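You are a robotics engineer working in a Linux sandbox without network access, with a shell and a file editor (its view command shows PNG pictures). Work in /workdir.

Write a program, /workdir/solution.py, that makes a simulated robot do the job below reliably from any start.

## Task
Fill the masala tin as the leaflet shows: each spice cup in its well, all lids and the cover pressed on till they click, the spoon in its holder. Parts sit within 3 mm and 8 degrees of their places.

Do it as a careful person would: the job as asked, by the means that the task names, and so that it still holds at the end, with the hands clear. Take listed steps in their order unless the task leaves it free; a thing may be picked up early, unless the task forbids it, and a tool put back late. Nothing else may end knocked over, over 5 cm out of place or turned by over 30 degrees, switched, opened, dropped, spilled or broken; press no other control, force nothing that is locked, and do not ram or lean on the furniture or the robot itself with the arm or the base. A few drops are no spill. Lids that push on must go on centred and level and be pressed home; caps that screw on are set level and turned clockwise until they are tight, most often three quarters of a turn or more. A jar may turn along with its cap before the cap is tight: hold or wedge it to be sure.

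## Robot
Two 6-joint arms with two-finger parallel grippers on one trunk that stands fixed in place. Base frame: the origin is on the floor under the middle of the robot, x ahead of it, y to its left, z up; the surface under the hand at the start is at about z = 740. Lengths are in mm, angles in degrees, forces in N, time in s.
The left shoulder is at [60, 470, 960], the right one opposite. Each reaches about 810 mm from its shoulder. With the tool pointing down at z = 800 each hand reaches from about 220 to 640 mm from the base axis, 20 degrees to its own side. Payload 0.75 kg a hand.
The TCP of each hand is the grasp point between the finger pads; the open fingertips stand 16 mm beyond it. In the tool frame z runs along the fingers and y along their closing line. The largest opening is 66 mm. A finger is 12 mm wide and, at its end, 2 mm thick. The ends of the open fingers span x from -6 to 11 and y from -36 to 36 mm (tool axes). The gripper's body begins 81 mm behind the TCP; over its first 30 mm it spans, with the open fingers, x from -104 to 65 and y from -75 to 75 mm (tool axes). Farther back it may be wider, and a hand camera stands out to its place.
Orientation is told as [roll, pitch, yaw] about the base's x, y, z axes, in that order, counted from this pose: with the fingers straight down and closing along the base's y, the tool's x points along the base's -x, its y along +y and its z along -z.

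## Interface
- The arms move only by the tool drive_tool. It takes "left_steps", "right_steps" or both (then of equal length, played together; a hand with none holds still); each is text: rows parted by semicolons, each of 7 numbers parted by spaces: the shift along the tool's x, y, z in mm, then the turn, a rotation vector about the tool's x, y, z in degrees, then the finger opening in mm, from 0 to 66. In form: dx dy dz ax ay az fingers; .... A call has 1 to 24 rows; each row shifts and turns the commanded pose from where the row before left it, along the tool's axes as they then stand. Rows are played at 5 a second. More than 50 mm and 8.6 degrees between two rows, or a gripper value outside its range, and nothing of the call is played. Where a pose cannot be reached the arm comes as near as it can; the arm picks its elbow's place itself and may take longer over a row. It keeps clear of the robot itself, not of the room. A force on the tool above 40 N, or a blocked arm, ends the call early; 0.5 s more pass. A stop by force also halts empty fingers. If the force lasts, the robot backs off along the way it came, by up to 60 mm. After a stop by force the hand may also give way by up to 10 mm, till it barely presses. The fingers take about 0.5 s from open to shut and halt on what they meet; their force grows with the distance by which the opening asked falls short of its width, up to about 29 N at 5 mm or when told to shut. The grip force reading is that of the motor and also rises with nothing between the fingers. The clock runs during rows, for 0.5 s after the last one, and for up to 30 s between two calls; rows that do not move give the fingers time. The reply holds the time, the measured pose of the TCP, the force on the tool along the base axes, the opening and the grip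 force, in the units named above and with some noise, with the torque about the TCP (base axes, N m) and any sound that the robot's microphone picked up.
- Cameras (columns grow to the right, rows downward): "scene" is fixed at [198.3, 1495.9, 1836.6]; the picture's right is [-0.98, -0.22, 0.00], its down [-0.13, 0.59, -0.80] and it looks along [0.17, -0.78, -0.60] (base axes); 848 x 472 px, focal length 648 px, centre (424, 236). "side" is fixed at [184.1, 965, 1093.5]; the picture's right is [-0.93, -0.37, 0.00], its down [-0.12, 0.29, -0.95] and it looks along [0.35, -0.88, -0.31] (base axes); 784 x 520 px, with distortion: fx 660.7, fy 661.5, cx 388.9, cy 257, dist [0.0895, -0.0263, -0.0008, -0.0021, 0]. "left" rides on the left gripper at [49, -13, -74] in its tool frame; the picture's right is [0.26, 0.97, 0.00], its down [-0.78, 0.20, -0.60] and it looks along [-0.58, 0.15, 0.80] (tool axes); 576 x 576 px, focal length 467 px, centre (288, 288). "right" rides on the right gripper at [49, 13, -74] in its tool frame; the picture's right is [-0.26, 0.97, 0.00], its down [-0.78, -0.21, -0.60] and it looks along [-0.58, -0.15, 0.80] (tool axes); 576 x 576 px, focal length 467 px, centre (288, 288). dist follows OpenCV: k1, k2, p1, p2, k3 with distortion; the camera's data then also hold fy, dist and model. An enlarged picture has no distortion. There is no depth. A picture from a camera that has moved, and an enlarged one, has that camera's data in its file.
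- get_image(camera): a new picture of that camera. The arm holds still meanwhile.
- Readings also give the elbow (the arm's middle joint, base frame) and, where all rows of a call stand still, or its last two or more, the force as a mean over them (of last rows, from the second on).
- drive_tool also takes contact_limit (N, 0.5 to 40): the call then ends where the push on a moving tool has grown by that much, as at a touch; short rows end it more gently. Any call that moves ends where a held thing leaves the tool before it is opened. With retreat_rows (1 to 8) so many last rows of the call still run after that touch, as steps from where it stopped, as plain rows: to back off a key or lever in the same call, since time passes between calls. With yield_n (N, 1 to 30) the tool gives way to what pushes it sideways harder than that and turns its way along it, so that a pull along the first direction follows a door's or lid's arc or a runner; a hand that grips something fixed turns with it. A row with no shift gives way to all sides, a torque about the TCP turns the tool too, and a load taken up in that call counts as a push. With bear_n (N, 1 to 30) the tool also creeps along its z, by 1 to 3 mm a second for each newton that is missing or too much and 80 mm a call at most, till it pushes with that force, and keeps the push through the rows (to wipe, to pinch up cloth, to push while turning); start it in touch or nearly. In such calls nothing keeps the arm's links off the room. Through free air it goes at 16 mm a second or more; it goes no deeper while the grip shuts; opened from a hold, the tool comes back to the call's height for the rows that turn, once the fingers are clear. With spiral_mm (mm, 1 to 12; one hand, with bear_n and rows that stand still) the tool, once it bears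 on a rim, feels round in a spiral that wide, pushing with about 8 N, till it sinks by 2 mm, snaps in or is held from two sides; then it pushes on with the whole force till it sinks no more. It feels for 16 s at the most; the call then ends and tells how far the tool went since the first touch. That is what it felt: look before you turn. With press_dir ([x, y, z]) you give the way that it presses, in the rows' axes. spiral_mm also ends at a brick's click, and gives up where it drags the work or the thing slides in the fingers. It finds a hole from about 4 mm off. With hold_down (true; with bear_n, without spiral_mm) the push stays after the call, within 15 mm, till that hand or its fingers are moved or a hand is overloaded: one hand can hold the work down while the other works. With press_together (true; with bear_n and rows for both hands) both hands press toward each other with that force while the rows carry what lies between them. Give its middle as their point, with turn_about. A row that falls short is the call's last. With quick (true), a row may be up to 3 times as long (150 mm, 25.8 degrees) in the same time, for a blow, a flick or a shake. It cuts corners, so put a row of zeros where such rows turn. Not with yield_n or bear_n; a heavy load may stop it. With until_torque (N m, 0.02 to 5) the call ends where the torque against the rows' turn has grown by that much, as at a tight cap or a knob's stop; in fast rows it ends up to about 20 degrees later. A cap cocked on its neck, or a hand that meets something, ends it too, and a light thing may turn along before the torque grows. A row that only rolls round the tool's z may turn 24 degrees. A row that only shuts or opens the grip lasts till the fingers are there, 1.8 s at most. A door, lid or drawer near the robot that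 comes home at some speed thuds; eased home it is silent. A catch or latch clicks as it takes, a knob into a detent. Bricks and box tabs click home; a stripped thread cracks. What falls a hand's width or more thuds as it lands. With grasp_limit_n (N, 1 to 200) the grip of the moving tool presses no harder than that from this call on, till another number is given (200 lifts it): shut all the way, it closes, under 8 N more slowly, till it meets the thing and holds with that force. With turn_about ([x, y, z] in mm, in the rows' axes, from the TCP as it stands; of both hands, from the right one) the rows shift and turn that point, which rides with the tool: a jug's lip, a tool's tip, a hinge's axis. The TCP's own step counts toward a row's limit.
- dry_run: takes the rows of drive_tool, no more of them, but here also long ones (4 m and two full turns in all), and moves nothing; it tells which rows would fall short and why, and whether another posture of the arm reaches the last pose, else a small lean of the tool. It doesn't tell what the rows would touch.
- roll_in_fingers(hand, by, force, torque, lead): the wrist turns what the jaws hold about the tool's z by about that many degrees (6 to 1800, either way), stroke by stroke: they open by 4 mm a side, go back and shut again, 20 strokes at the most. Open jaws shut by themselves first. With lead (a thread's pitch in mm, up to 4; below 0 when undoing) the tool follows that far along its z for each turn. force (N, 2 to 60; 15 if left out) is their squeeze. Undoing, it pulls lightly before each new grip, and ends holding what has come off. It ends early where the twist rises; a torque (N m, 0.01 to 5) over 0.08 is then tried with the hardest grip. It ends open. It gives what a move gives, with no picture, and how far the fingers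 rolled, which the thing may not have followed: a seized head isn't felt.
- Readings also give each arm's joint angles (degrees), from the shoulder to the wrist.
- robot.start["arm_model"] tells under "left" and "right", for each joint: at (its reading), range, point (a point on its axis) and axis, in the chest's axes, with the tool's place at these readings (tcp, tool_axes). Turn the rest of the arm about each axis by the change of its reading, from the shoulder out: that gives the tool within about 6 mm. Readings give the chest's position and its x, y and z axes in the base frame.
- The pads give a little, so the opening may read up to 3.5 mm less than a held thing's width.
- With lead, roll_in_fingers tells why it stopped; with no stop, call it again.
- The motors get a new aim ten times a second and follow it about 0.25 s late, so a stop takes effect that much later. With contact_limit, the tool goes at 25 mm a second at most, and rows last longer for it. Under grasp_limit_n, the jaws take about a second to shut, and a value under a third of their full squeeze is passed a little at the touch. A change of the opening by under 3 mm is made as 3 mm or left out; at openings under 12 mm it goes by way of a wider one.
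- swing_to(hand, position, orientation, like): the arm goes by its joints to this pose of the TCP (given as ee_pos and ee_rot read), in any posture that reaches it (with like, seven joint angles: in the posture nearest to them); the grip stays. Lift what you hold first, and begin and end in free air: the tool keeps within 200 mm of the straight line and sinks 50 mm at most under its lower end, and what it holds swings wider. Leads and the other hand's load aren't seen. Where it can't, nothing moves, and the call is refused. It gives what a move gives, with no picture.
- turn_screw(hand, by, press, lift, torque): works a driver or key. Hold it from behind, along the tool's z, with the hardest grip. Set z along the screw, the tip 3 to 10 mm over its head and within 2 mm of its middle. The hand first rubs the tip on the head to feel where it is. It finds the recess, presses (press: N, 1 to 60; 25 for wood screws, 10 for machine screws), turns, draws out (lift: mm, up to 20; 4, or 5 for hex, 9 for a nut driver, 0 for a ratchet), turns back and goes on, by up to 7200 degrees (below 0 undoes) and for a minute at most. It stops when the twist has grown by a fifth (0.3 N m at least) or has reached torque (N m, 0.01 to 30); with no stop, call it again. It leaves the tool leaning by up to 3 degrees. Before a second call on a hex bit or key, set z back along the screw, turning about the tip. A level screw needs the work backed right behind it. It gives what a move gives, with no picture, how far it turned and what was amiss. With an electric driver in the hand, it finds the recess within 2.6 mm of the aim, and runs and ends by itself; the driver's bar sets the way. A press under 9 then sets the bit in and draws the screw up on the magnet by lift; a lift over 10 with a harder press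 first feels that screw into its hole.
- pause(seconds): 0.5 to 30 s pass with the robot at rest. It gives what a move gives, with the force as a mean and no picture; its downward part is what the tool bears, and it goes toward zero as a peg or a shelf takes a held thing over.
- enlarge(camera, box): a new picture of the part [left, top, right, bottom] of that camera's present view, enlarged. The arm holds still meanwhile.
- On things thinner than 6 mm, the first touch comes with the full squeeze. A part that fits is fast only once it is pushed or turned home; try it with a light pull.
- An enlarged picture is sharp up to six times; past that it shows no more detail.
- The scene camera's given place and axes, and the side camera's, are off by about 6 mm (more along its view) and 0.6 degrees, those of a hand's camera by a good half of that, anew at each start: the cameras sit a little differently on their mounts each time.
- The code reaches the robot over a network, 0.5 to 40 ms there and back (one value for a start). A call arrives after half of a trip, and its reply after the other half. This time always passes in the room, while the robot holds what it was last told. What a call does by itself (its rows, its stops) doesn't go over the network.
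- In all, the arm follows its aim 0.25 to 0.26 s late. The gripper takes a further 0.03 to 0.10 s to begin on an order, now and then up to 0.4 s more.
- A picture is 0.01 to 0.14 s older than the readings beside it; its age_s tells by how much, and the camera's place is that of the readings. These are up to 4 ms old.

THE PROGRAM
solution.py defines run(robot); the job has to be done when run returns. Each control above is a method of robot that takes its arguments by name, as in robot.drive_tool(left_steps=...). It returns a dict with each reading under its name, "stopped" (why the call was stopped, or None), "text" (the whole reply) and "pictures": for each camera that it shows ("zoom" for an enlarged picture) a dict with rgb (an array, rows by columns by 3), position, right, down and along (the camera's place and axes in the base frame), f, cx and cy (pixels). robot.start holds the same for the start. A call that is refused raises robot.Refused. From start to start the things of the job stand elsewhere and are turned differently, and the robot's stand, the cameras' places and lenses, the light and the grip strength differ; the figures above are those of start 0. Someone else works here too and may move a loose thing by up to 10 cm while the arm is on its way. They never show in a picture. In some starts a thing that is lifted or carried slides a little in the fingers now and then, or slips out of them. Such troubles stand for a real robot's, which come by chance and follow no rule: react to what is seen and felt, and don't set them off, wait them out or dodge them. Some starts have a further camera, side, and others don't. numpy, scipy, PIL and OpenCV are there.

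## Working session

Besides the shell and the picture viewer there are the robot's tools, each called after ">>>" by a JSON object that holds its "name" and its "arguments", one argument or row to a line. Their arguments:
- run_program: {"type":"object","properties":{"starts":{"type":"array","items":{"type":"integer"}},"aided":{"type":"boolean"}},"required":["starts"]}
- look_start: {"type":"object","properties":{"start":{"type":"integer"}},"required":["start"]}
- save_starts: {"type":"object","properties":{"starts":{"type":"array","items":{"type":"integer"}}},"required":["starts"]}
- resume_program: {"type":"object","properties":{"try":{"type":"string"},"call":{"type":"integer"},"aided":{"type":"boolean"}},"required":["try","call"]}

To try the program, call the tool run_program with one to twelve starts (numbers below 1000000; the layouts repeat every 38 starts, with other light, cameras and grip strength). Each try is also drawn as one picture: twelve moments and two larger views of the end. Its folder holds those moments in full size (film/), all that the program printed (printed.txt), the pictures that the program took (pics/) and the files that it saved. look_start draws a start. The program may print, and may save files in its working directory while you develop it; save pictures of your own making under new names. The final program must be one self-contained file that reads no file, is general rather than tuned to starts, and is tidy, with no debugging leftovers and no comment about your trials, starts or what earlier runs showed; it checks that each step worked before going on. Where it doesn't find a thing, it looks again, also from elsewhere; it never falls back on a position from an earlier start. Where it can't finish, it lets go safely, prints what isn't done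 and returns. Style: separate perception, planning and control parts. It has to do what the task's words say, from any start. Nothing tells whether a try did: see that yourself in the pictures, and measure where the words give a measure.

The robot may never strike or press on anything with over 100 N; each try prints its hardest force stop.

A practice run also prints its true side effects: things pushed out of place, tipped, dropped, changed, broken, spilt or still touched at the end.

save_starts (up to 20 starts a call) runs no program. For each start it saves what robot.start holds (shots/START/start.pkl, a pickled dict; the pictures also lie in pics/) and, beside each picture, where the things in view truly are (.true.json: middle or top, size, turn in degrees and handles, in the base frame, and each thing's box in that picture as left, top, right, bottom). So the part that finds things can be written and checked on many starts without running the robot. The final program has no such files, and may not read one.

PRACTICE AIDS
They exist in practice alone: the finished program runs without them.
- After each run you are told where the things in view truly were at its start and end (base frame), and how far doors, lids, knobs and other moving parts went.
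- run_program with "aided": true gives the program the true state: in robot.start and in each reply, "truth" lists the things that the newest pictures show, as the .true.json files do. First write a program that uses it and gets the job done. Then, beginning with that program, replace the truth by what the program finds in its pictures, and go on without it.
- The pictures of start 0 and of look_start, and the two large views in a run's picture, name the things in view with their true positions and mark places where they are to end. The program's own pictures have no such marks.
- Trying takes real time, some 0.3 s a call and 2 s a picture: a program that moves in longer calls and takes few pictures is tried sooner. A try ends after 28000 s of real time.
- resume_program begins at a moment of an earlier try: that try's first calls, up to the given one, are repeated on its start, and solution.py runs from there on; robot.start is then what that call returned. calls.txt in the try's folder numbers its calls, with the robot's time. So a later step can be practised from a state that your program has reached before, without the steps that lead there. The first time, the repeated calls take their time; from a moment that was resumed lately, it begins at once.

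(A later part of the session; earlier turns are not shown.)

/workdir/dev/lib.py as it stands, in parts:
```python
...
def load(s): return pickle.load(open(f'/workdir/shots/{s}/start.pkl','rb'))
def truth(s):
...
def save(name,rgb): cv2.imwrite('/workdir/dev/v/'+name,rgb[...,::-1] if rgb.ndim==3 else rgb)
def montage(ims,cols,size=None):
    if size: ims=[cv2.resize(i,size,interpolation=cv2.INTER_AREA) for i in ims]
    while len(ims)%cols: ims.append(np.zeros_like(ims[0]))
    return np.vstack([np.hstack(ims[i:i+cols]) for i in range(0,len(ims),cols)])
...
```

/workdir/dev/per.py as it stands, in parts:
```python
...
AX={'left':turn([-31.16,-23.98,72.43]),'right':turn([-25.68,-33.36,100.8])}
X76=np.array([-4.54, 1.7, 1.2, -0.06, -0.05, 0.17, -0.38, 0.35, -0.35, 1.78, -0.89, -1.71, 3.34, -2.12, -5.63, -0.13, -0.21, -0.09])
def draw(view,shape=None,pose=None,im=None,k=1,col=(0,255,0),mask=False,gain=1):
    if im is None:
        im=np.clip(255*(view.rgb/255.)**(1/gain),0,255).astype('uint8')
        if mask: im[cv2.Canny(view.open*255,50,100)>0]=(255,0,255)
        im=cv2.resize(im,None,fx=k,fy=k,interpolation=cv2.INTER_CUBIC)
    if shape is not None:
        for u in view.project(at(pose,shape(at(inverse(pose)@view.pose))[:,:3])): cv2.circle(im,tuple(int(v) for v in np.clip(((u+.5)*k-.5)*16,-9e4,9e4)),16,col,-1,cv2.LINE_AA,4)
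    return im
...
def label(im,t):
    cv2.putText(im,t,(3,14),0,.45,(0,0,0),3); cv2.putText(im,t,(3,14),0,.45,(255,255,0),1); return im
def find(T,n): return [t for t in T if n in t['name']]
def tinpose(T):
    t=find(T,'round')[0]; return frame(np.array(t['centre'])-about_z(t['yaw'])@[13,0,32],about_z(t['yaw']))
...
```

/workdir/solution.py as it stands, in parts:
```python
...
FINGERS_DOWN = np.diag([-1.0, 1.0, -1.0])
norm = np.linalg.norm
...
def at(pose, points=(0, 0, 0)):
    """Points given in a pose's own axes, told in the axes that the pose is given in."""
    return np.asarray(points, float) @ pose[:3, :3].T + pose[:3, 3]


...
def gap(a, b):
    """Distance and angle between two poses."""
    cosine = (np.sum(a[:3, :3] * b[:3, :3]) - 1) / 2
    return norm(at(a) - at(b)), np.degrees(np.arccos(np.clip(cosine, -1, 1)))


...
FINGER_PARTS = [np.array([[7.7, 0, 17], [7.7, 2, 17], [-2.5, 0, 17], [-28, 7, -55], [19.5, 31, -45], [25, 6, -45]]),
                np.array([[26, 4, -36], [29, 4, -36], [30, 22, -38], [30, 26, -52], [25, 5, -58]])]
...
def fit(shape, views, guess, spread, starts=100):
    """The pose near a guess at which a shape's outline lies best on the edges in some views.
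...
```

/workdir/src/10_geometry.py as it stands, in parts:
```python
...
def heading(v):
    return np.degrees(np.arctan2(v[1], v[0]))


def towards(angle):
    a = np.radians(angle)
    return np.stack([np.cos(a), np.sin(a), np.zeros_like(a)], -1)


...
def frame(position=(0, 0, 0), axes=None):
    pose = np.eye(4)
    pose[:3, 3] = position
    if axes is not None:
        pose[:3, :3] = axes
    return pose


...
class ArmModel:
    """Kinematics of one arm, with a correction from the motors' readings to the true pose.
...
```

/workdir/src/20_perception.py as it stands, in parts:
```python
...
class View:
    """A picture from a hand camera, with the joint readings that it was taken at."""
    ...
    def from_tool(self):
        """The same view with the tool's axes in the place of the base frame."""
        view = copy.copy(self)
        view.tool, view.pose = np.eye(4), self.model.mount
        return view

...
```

View /workdir/dev/v/z.png

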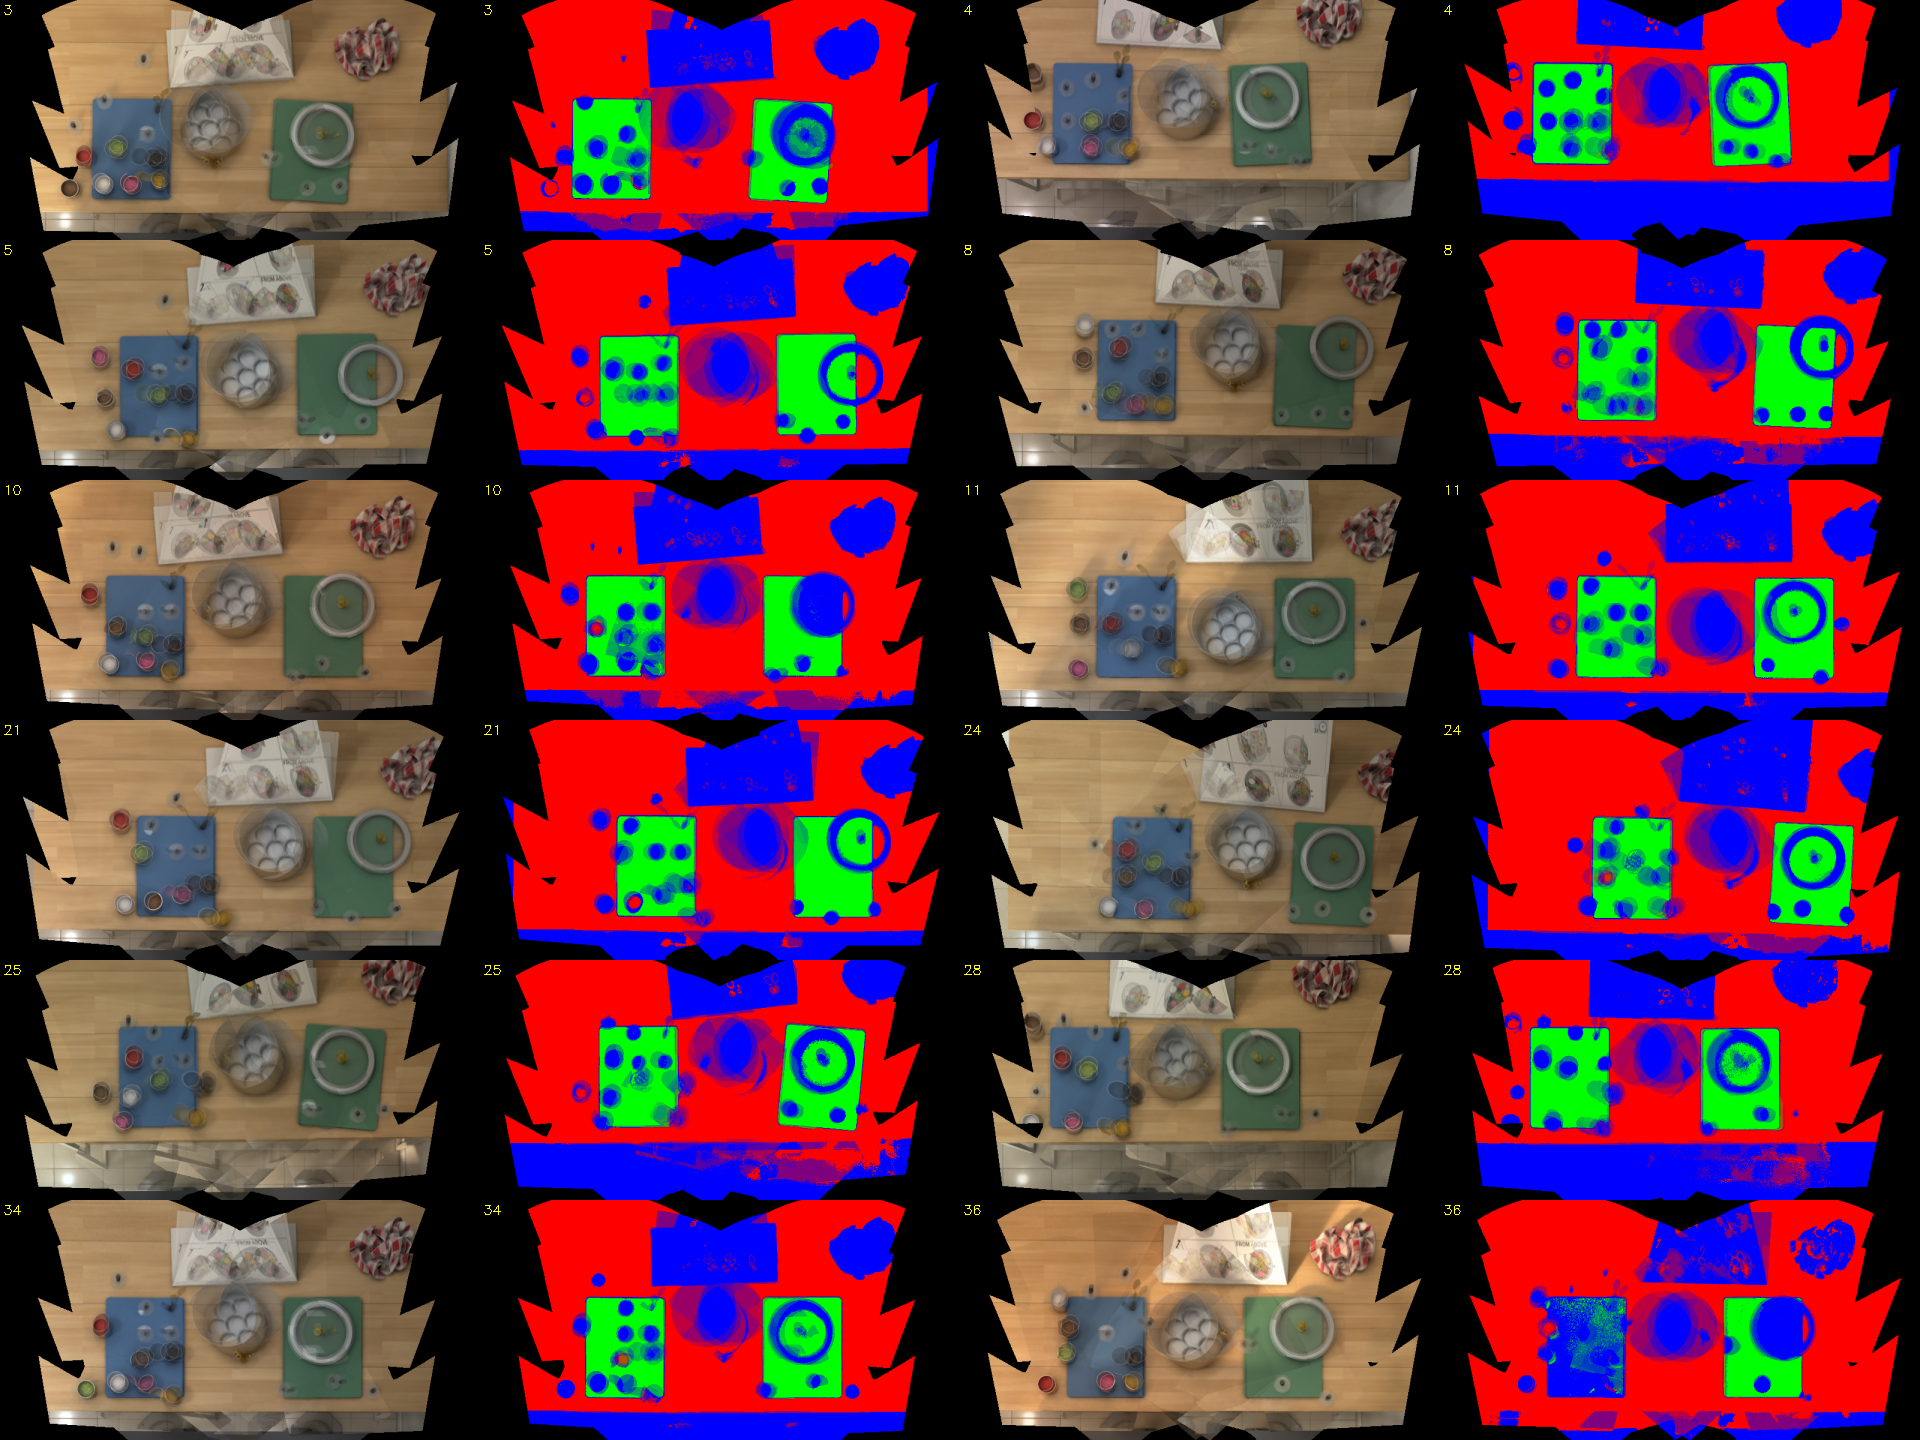

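```bash
cd /workdir/dev && cat > t.py <<'E'
from per import *
for s in range(38):
    T=truth(s); tin=tinpose(T); sp=find(T,'spoon')
    if not sp: print(s,'nospoon'); continue
    sp=np.array(sp[0]['centre']); yaw=heading(tin[:3,0]); h=towards(yaw)
    g=np.array([sp[0]-340+95,min(sp[1]-20-6-max(98,116*h[1]+8),60),740]); L=np.array([60,470,740]); Rr=L*[1,-1,1]
    print(s,at(tin)[:2].round(),round(yaw),sp[:2],'->',g[:2].round(),'L %.0f R %.0f holder L %.0f R %.0f'%(norm(g-L),norm(g-Rr),norm(g+116*h-L),norm(g+116*h-Rr)))
E
python t.py; grep -h -m3 "heard" ../runs/010_start76/trace.txt | cut -c1-260; cat ../runs/010_start76/printed.txt | tail -5
```

```text
0 [510.  49.] 3 [581. 230.] -> [336.  60.] L 494 R 598 holder L 563 R 664
1 [499. -50.] -99 [581. 130.] -> [336.   6.] L 540 R 550 holder L 633 R 444
2 [491.  34.] -79 [581. 230.] -> [336.  60.] L 494 R 598 holder L 603 R 512
3 [515. 100.] -174 [581. 280.] -> [336.  60.] L 494 R 598 holder L 452 R 542
4 [572.  57.] -88 [681. 280.] -> [436.  60.] L 556 R 650 holder L 649 R 562
5 [477. -32.] 28 [581. 180.] -> [336.  56.] L 498 R 594 holder L 522 R 693
6 [448.  13.] -84 [581. 230.] -> [336.  60.] L 494 R 598 holder L 599 R 505
7 [429.  67.] -178 [581. 230.] -> [336.  60.] L 494 R 598 holder L 444 R 550
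8 [ 560. -105.] -179 [631. 130.] -> [386.   6.] L 567 R 577 holder L 511 R 518
9 [493. -13.] 172 [581. 230.] -> [336.  60.] L 494 R 598 holder L 426 R 569
10 [517.  13.] 104 [581. 230.] -> [336.  60.] L 494 R 598 holder L 387 R 689
11 [433. -98.] -17 [581. 130.] -> [336.   6.] L 540 R 550 holder L 631 R 587
12 [471. -72.] -91 [581. 130.] -> [336.   6.] L 540 R 550 holder L 641 R 452
13 [471.  12.] -89 [581. 230.] -> [336.  60.] L 494 R 598 holder L 595 R 499
14 [495.  47.] -83 [581. 230.] -> [336.  60.] L 494 R 598 holder L 600 R 506
15 [509. -15.] 6 [581. 230.] -> [336.  60.] L 494 R 598 holder L 558 R 669
16 [529.  13.] -101 [581. 230.] -> [336.  60.] L 494 R 598 holder L 582 R 487
17 [459. -72.] -106 [581. 130.] -> [336.   6.] L 540 R 550 holder L 625 R 439
18 [485. -11.] -85 [581. 180.] -> [336.  56.] L 498 R 594 holder L 602 R 500
19 [475.  26.] -161 [581. 230.] -> [336.  60.] L 494 R 598 holder L 478 R 520
20 [502.  -4.] -7 [631. 180.] -> [386.  56.] L 527 R 619 holder L 615 R 676
21 [ 508. -119.] 5 [581. 130.] -> [336.   6.] L 540 R 550 holder L 599 R 624
22 [434.   3.] 93 [581. 230.] -> [336.  60.] L 494 R 598 holder L 399 R 700
23 [480.  -5.] -169 [563. 220.] -> [318.  60.] L 484 R 589 holder L 456 R 528
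24 [ 514. -149.] -175 [581.  80.] -> [336. -44.] L 583 R 508 holder L 548 R 446
25 [590. -60.] 89 [681. 180.] -> [436.  30.] L 579 R 626 holder L 498 R 723
26 [467. -10.] 11 [581. 180.] -> [336.  56.] L 498 R 594 holder L 553 R 673
27 [470.  51.] -93 [576. 224.] -> [331.  60.] L 491 R 595 holder L 589 R 492
28 [582.  75.] -95 [681. 280.] -> [436.  60.] L 556 R 650 holder L 640 R 553
29 [465. -35.] -4 [581. 180.] -> [336.  56.] L 498 R 594 holder L 576 R 649
30 [532.  10.] -97 [581. 230.] -> [336.  60.] L 494 R 598 holder L 587 R 491
31 [524.  32.] -82 [581. 230.] -> [336.  60.] L 494 R 598 holder L 601 R 508
32 [473. -78.] -97 [581. 130.] -> [336.   6.] L 540 R 550 holder L 636 R 446
33 [504.  24.] -85 [581. 230.] -> [336.  60.] L 494 R 598 holder L 598 R 504
34 [528.   8.] -170 [581. 230.] -> [336.  60.] L 494 R 598 holder L 460 R 535
35 [498.  16.] -97 [581. 230.] -> [336.  60.] L 494 R 598 holder L 587 R 491
36 [484.  23.] -89 [581. 230.] -> [336.  60.] L 494 R 598 holder L 595 R 499
37 [458.   6.] -172 [581. 230.] -> [336.  60.] L 494 R 598 holder L 456 R 539
    261.4 l tip [363.   44.1 786.1] lead [-0.16  1.09  1.68  0.78 -0.6  -0.42] F [ 3. -4. 16.] w 13.3 23.8  ["left joints allow a turn about the tool's z of: [170.0, -170.0]", 'heard: snap']
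    293.1 l tip [305.7  72.5 786. ] lead [-0.03  2.02  0.69  0.08  0.25 -0.07] F [ 3. -6. 18.] w 13.3 23.7  ["left joints allow a turn about the tool's z of: [170.0, -170.0]", 'heard: snap', 'stops so far: 2, the hardest at 58 N']
    331.0 l tip [357.7 106.5 786.3] lead [-0.07  1.79  0.99  0.12 -0.02 -0.18] F [ 1. -2. 16.] w 13.3 24.2  ["left joints allow a turn about the tool's z of: [170.0, -170.0]", 'heard: snap', 'stops so far: 5, the hardest at 58 N']
```

```bash
cd /workdir/dev && cat > t.py <<'E'
from per import *
L=pickle.load(open('../runs/010_start76/log.pkl','rb')); print(' '.join('%d:%s:%.0f'%(i,l['tag'][:9],l['w']) for i,l in enumerate(L)))
m=ArmModel('left',AX['left'],X76); ims=[]
for i,l in enumerate(L):
    if l['w']>56 or l['w']<8: continue
    v=View(l['pic'],l['q'],l['w'],m); h=v.from_tool(); K=Cup if l['w']>40 else Lid
    g=frame([2.5,0,6 if K is Cup else 19],FINGERS_DOWN); f=fit(K.outline,[h],g,[2,1,2,3,6,0])
    ims.append(label(draw(h,K.outline,f.pose,mask=True,k=.55),'%d %.2f %.2f '%(i,f.support,f.share)+str(at(f.pose).round(1))+'%.0f'%gap(g,f.pose)[1]))
print(len(ims)); save('z.png',montage([ims[int(j)] for j in np.linspace(0,len(ims)-1,18)],6))
E
python t.py
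```

```text
0:drag0:10 1:drag1:10 2:tin:66 3:hover:66 4:around:66 5:shut:53 6:lifted:53 7:over:53 8:over2:53 9:mouth:53 10:seated:53 11:open:58 12:after:58 13:hover:66 14:around:66 15:shut:52 16:lifted:52 17:over:52 18:over2:52 19:mouth:52 20:seated:52 21:open:58 22:after:58 23:hover:66 24:around:66 25:shut:52 26:lifted:52 27:over:52 28:over2:52 29:mouth:52 30:seated:52 31:open:58 32:after:58 33:hover:66 34:around:66 35:shut:54 36:lifted:54 37:over:54 38:over2:54 39:mouth:54 40:seated:54 41:open:58 42:after:58 43:hover:66 44:around:66 45:shut:53 46:lifted:53 47:over:53 48:over2:53 49:mouth:53 50:seated:53 51:open:58 52:after:58 53:hover:66 54:around:66 55:shut:0 56:lifted:0 57:over:0 58:over2:0 59:mouth:0 60:seated:0 61:open:58 62:after:58 63:hover:66 64:around:66 65:shut:52 66:lifted:52 67:over:52 68:over2:52 69:mouth:52 70:seated:52 71:open:58 72:after:58 73:hover:40 74:around:40 75:shut:13 76:lifted:13 77:over:13 78:mouth:13 79:touch:13 80:pressed:13 81:after:30 82:hover:40 83:around:40 84:shut:13 85:lifted:13 86:over:13 87:mouth:13 88:touch:13 89:pressed:13 90:after:30 91:hover:40 92:around:40 93:shut:13 94:lifted:13 95:over:13 96:mouth:13 97:touch:13 98:pressed:13 99:after:30
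65
```

View /workdir/dev/v/z.png

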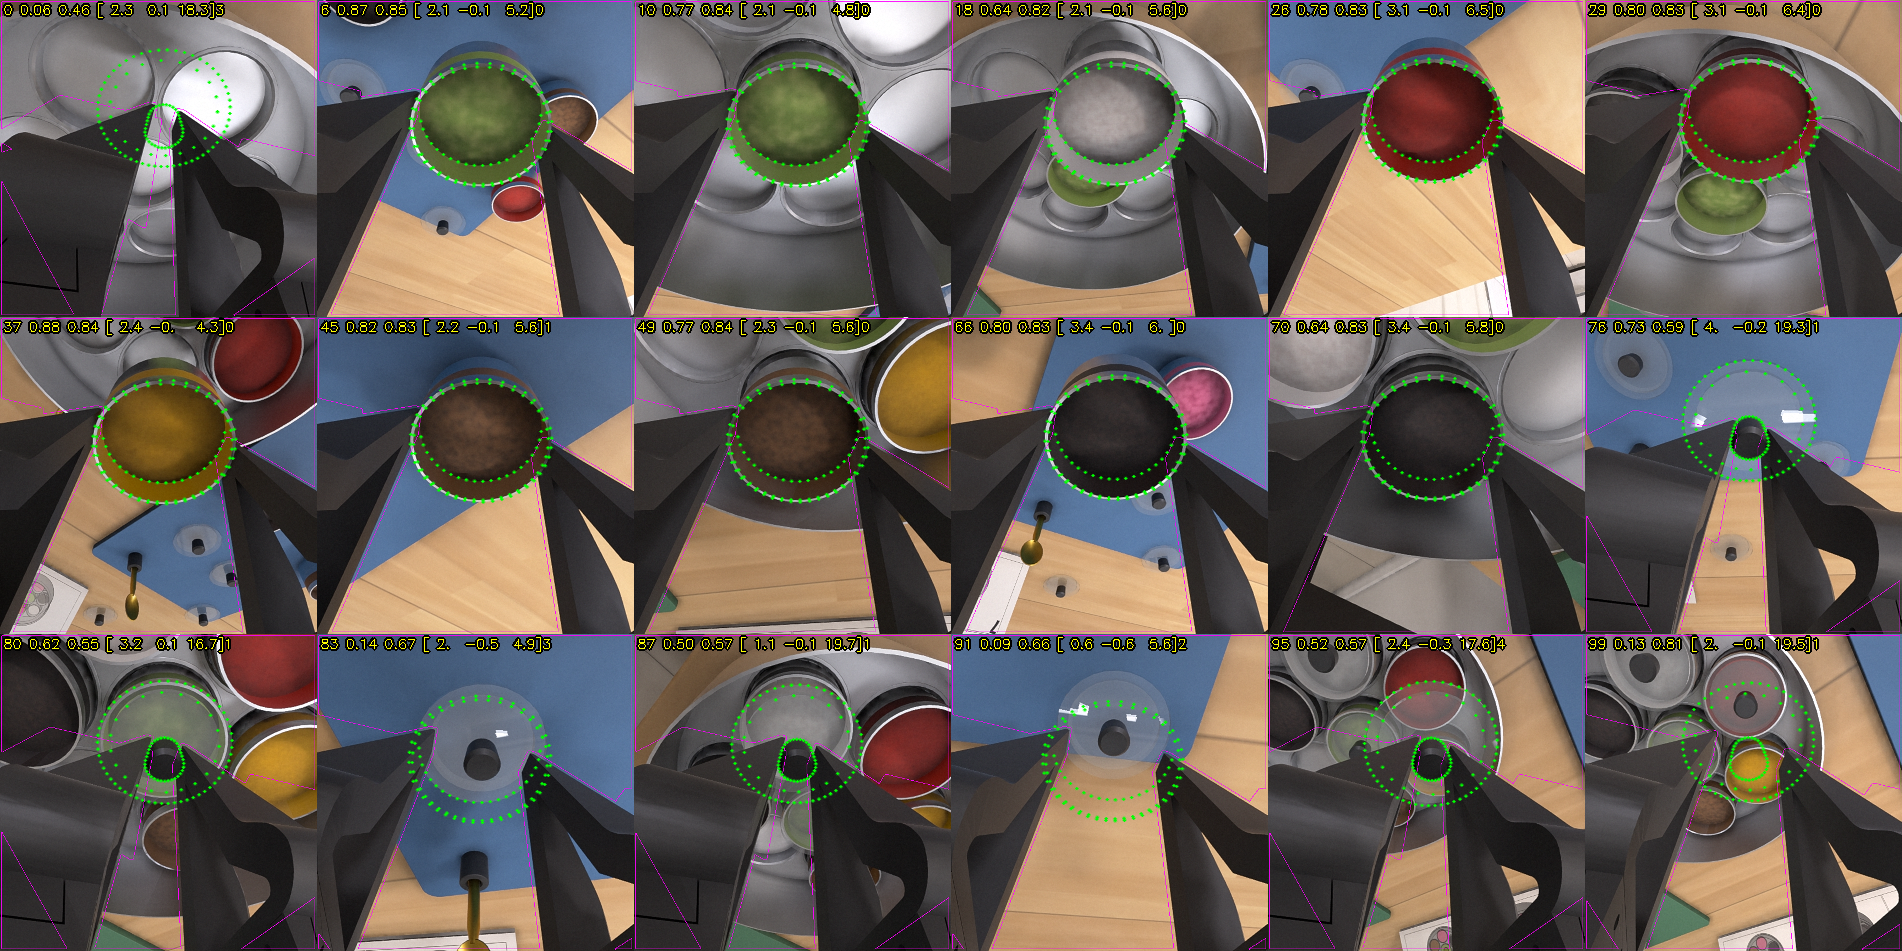

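```bash
cd /workdir/dev && cat > t.py <<'E'
from per import *
import per
L=pickle.load(open('../runs/010_start76/log.pkl','rb'))
m=ArmModel('left',AX['left'],X76); ims=[]
per.FINGER_PARTS[1]=np.array([[17,7,-36],[26,7,-44],[27,7,-74],[-20,7,-74],[17,40,-36],[26,40,-44],[27,40,-74],[-20,40,-74]])
for w in (10,13,30,40,53,66):
    S=[l for l in L if abs(l['w']-w)<1.5]; pic=dict(S[0]['pic']); pic['rgb']=np.mean([l['pic']['rgb'] for l in S],0).astype('uint8')
    v=View(pic,S[0]['q'],np.mean([l['w'] for l in S]),m); ims.append(draw(v,mask=True,gain=1.6))
save('z.png',montage(ims,3)); print(at(m.mount))
E
python t.py
```

```text
[ 51.94 -15.02 -79.73]
```

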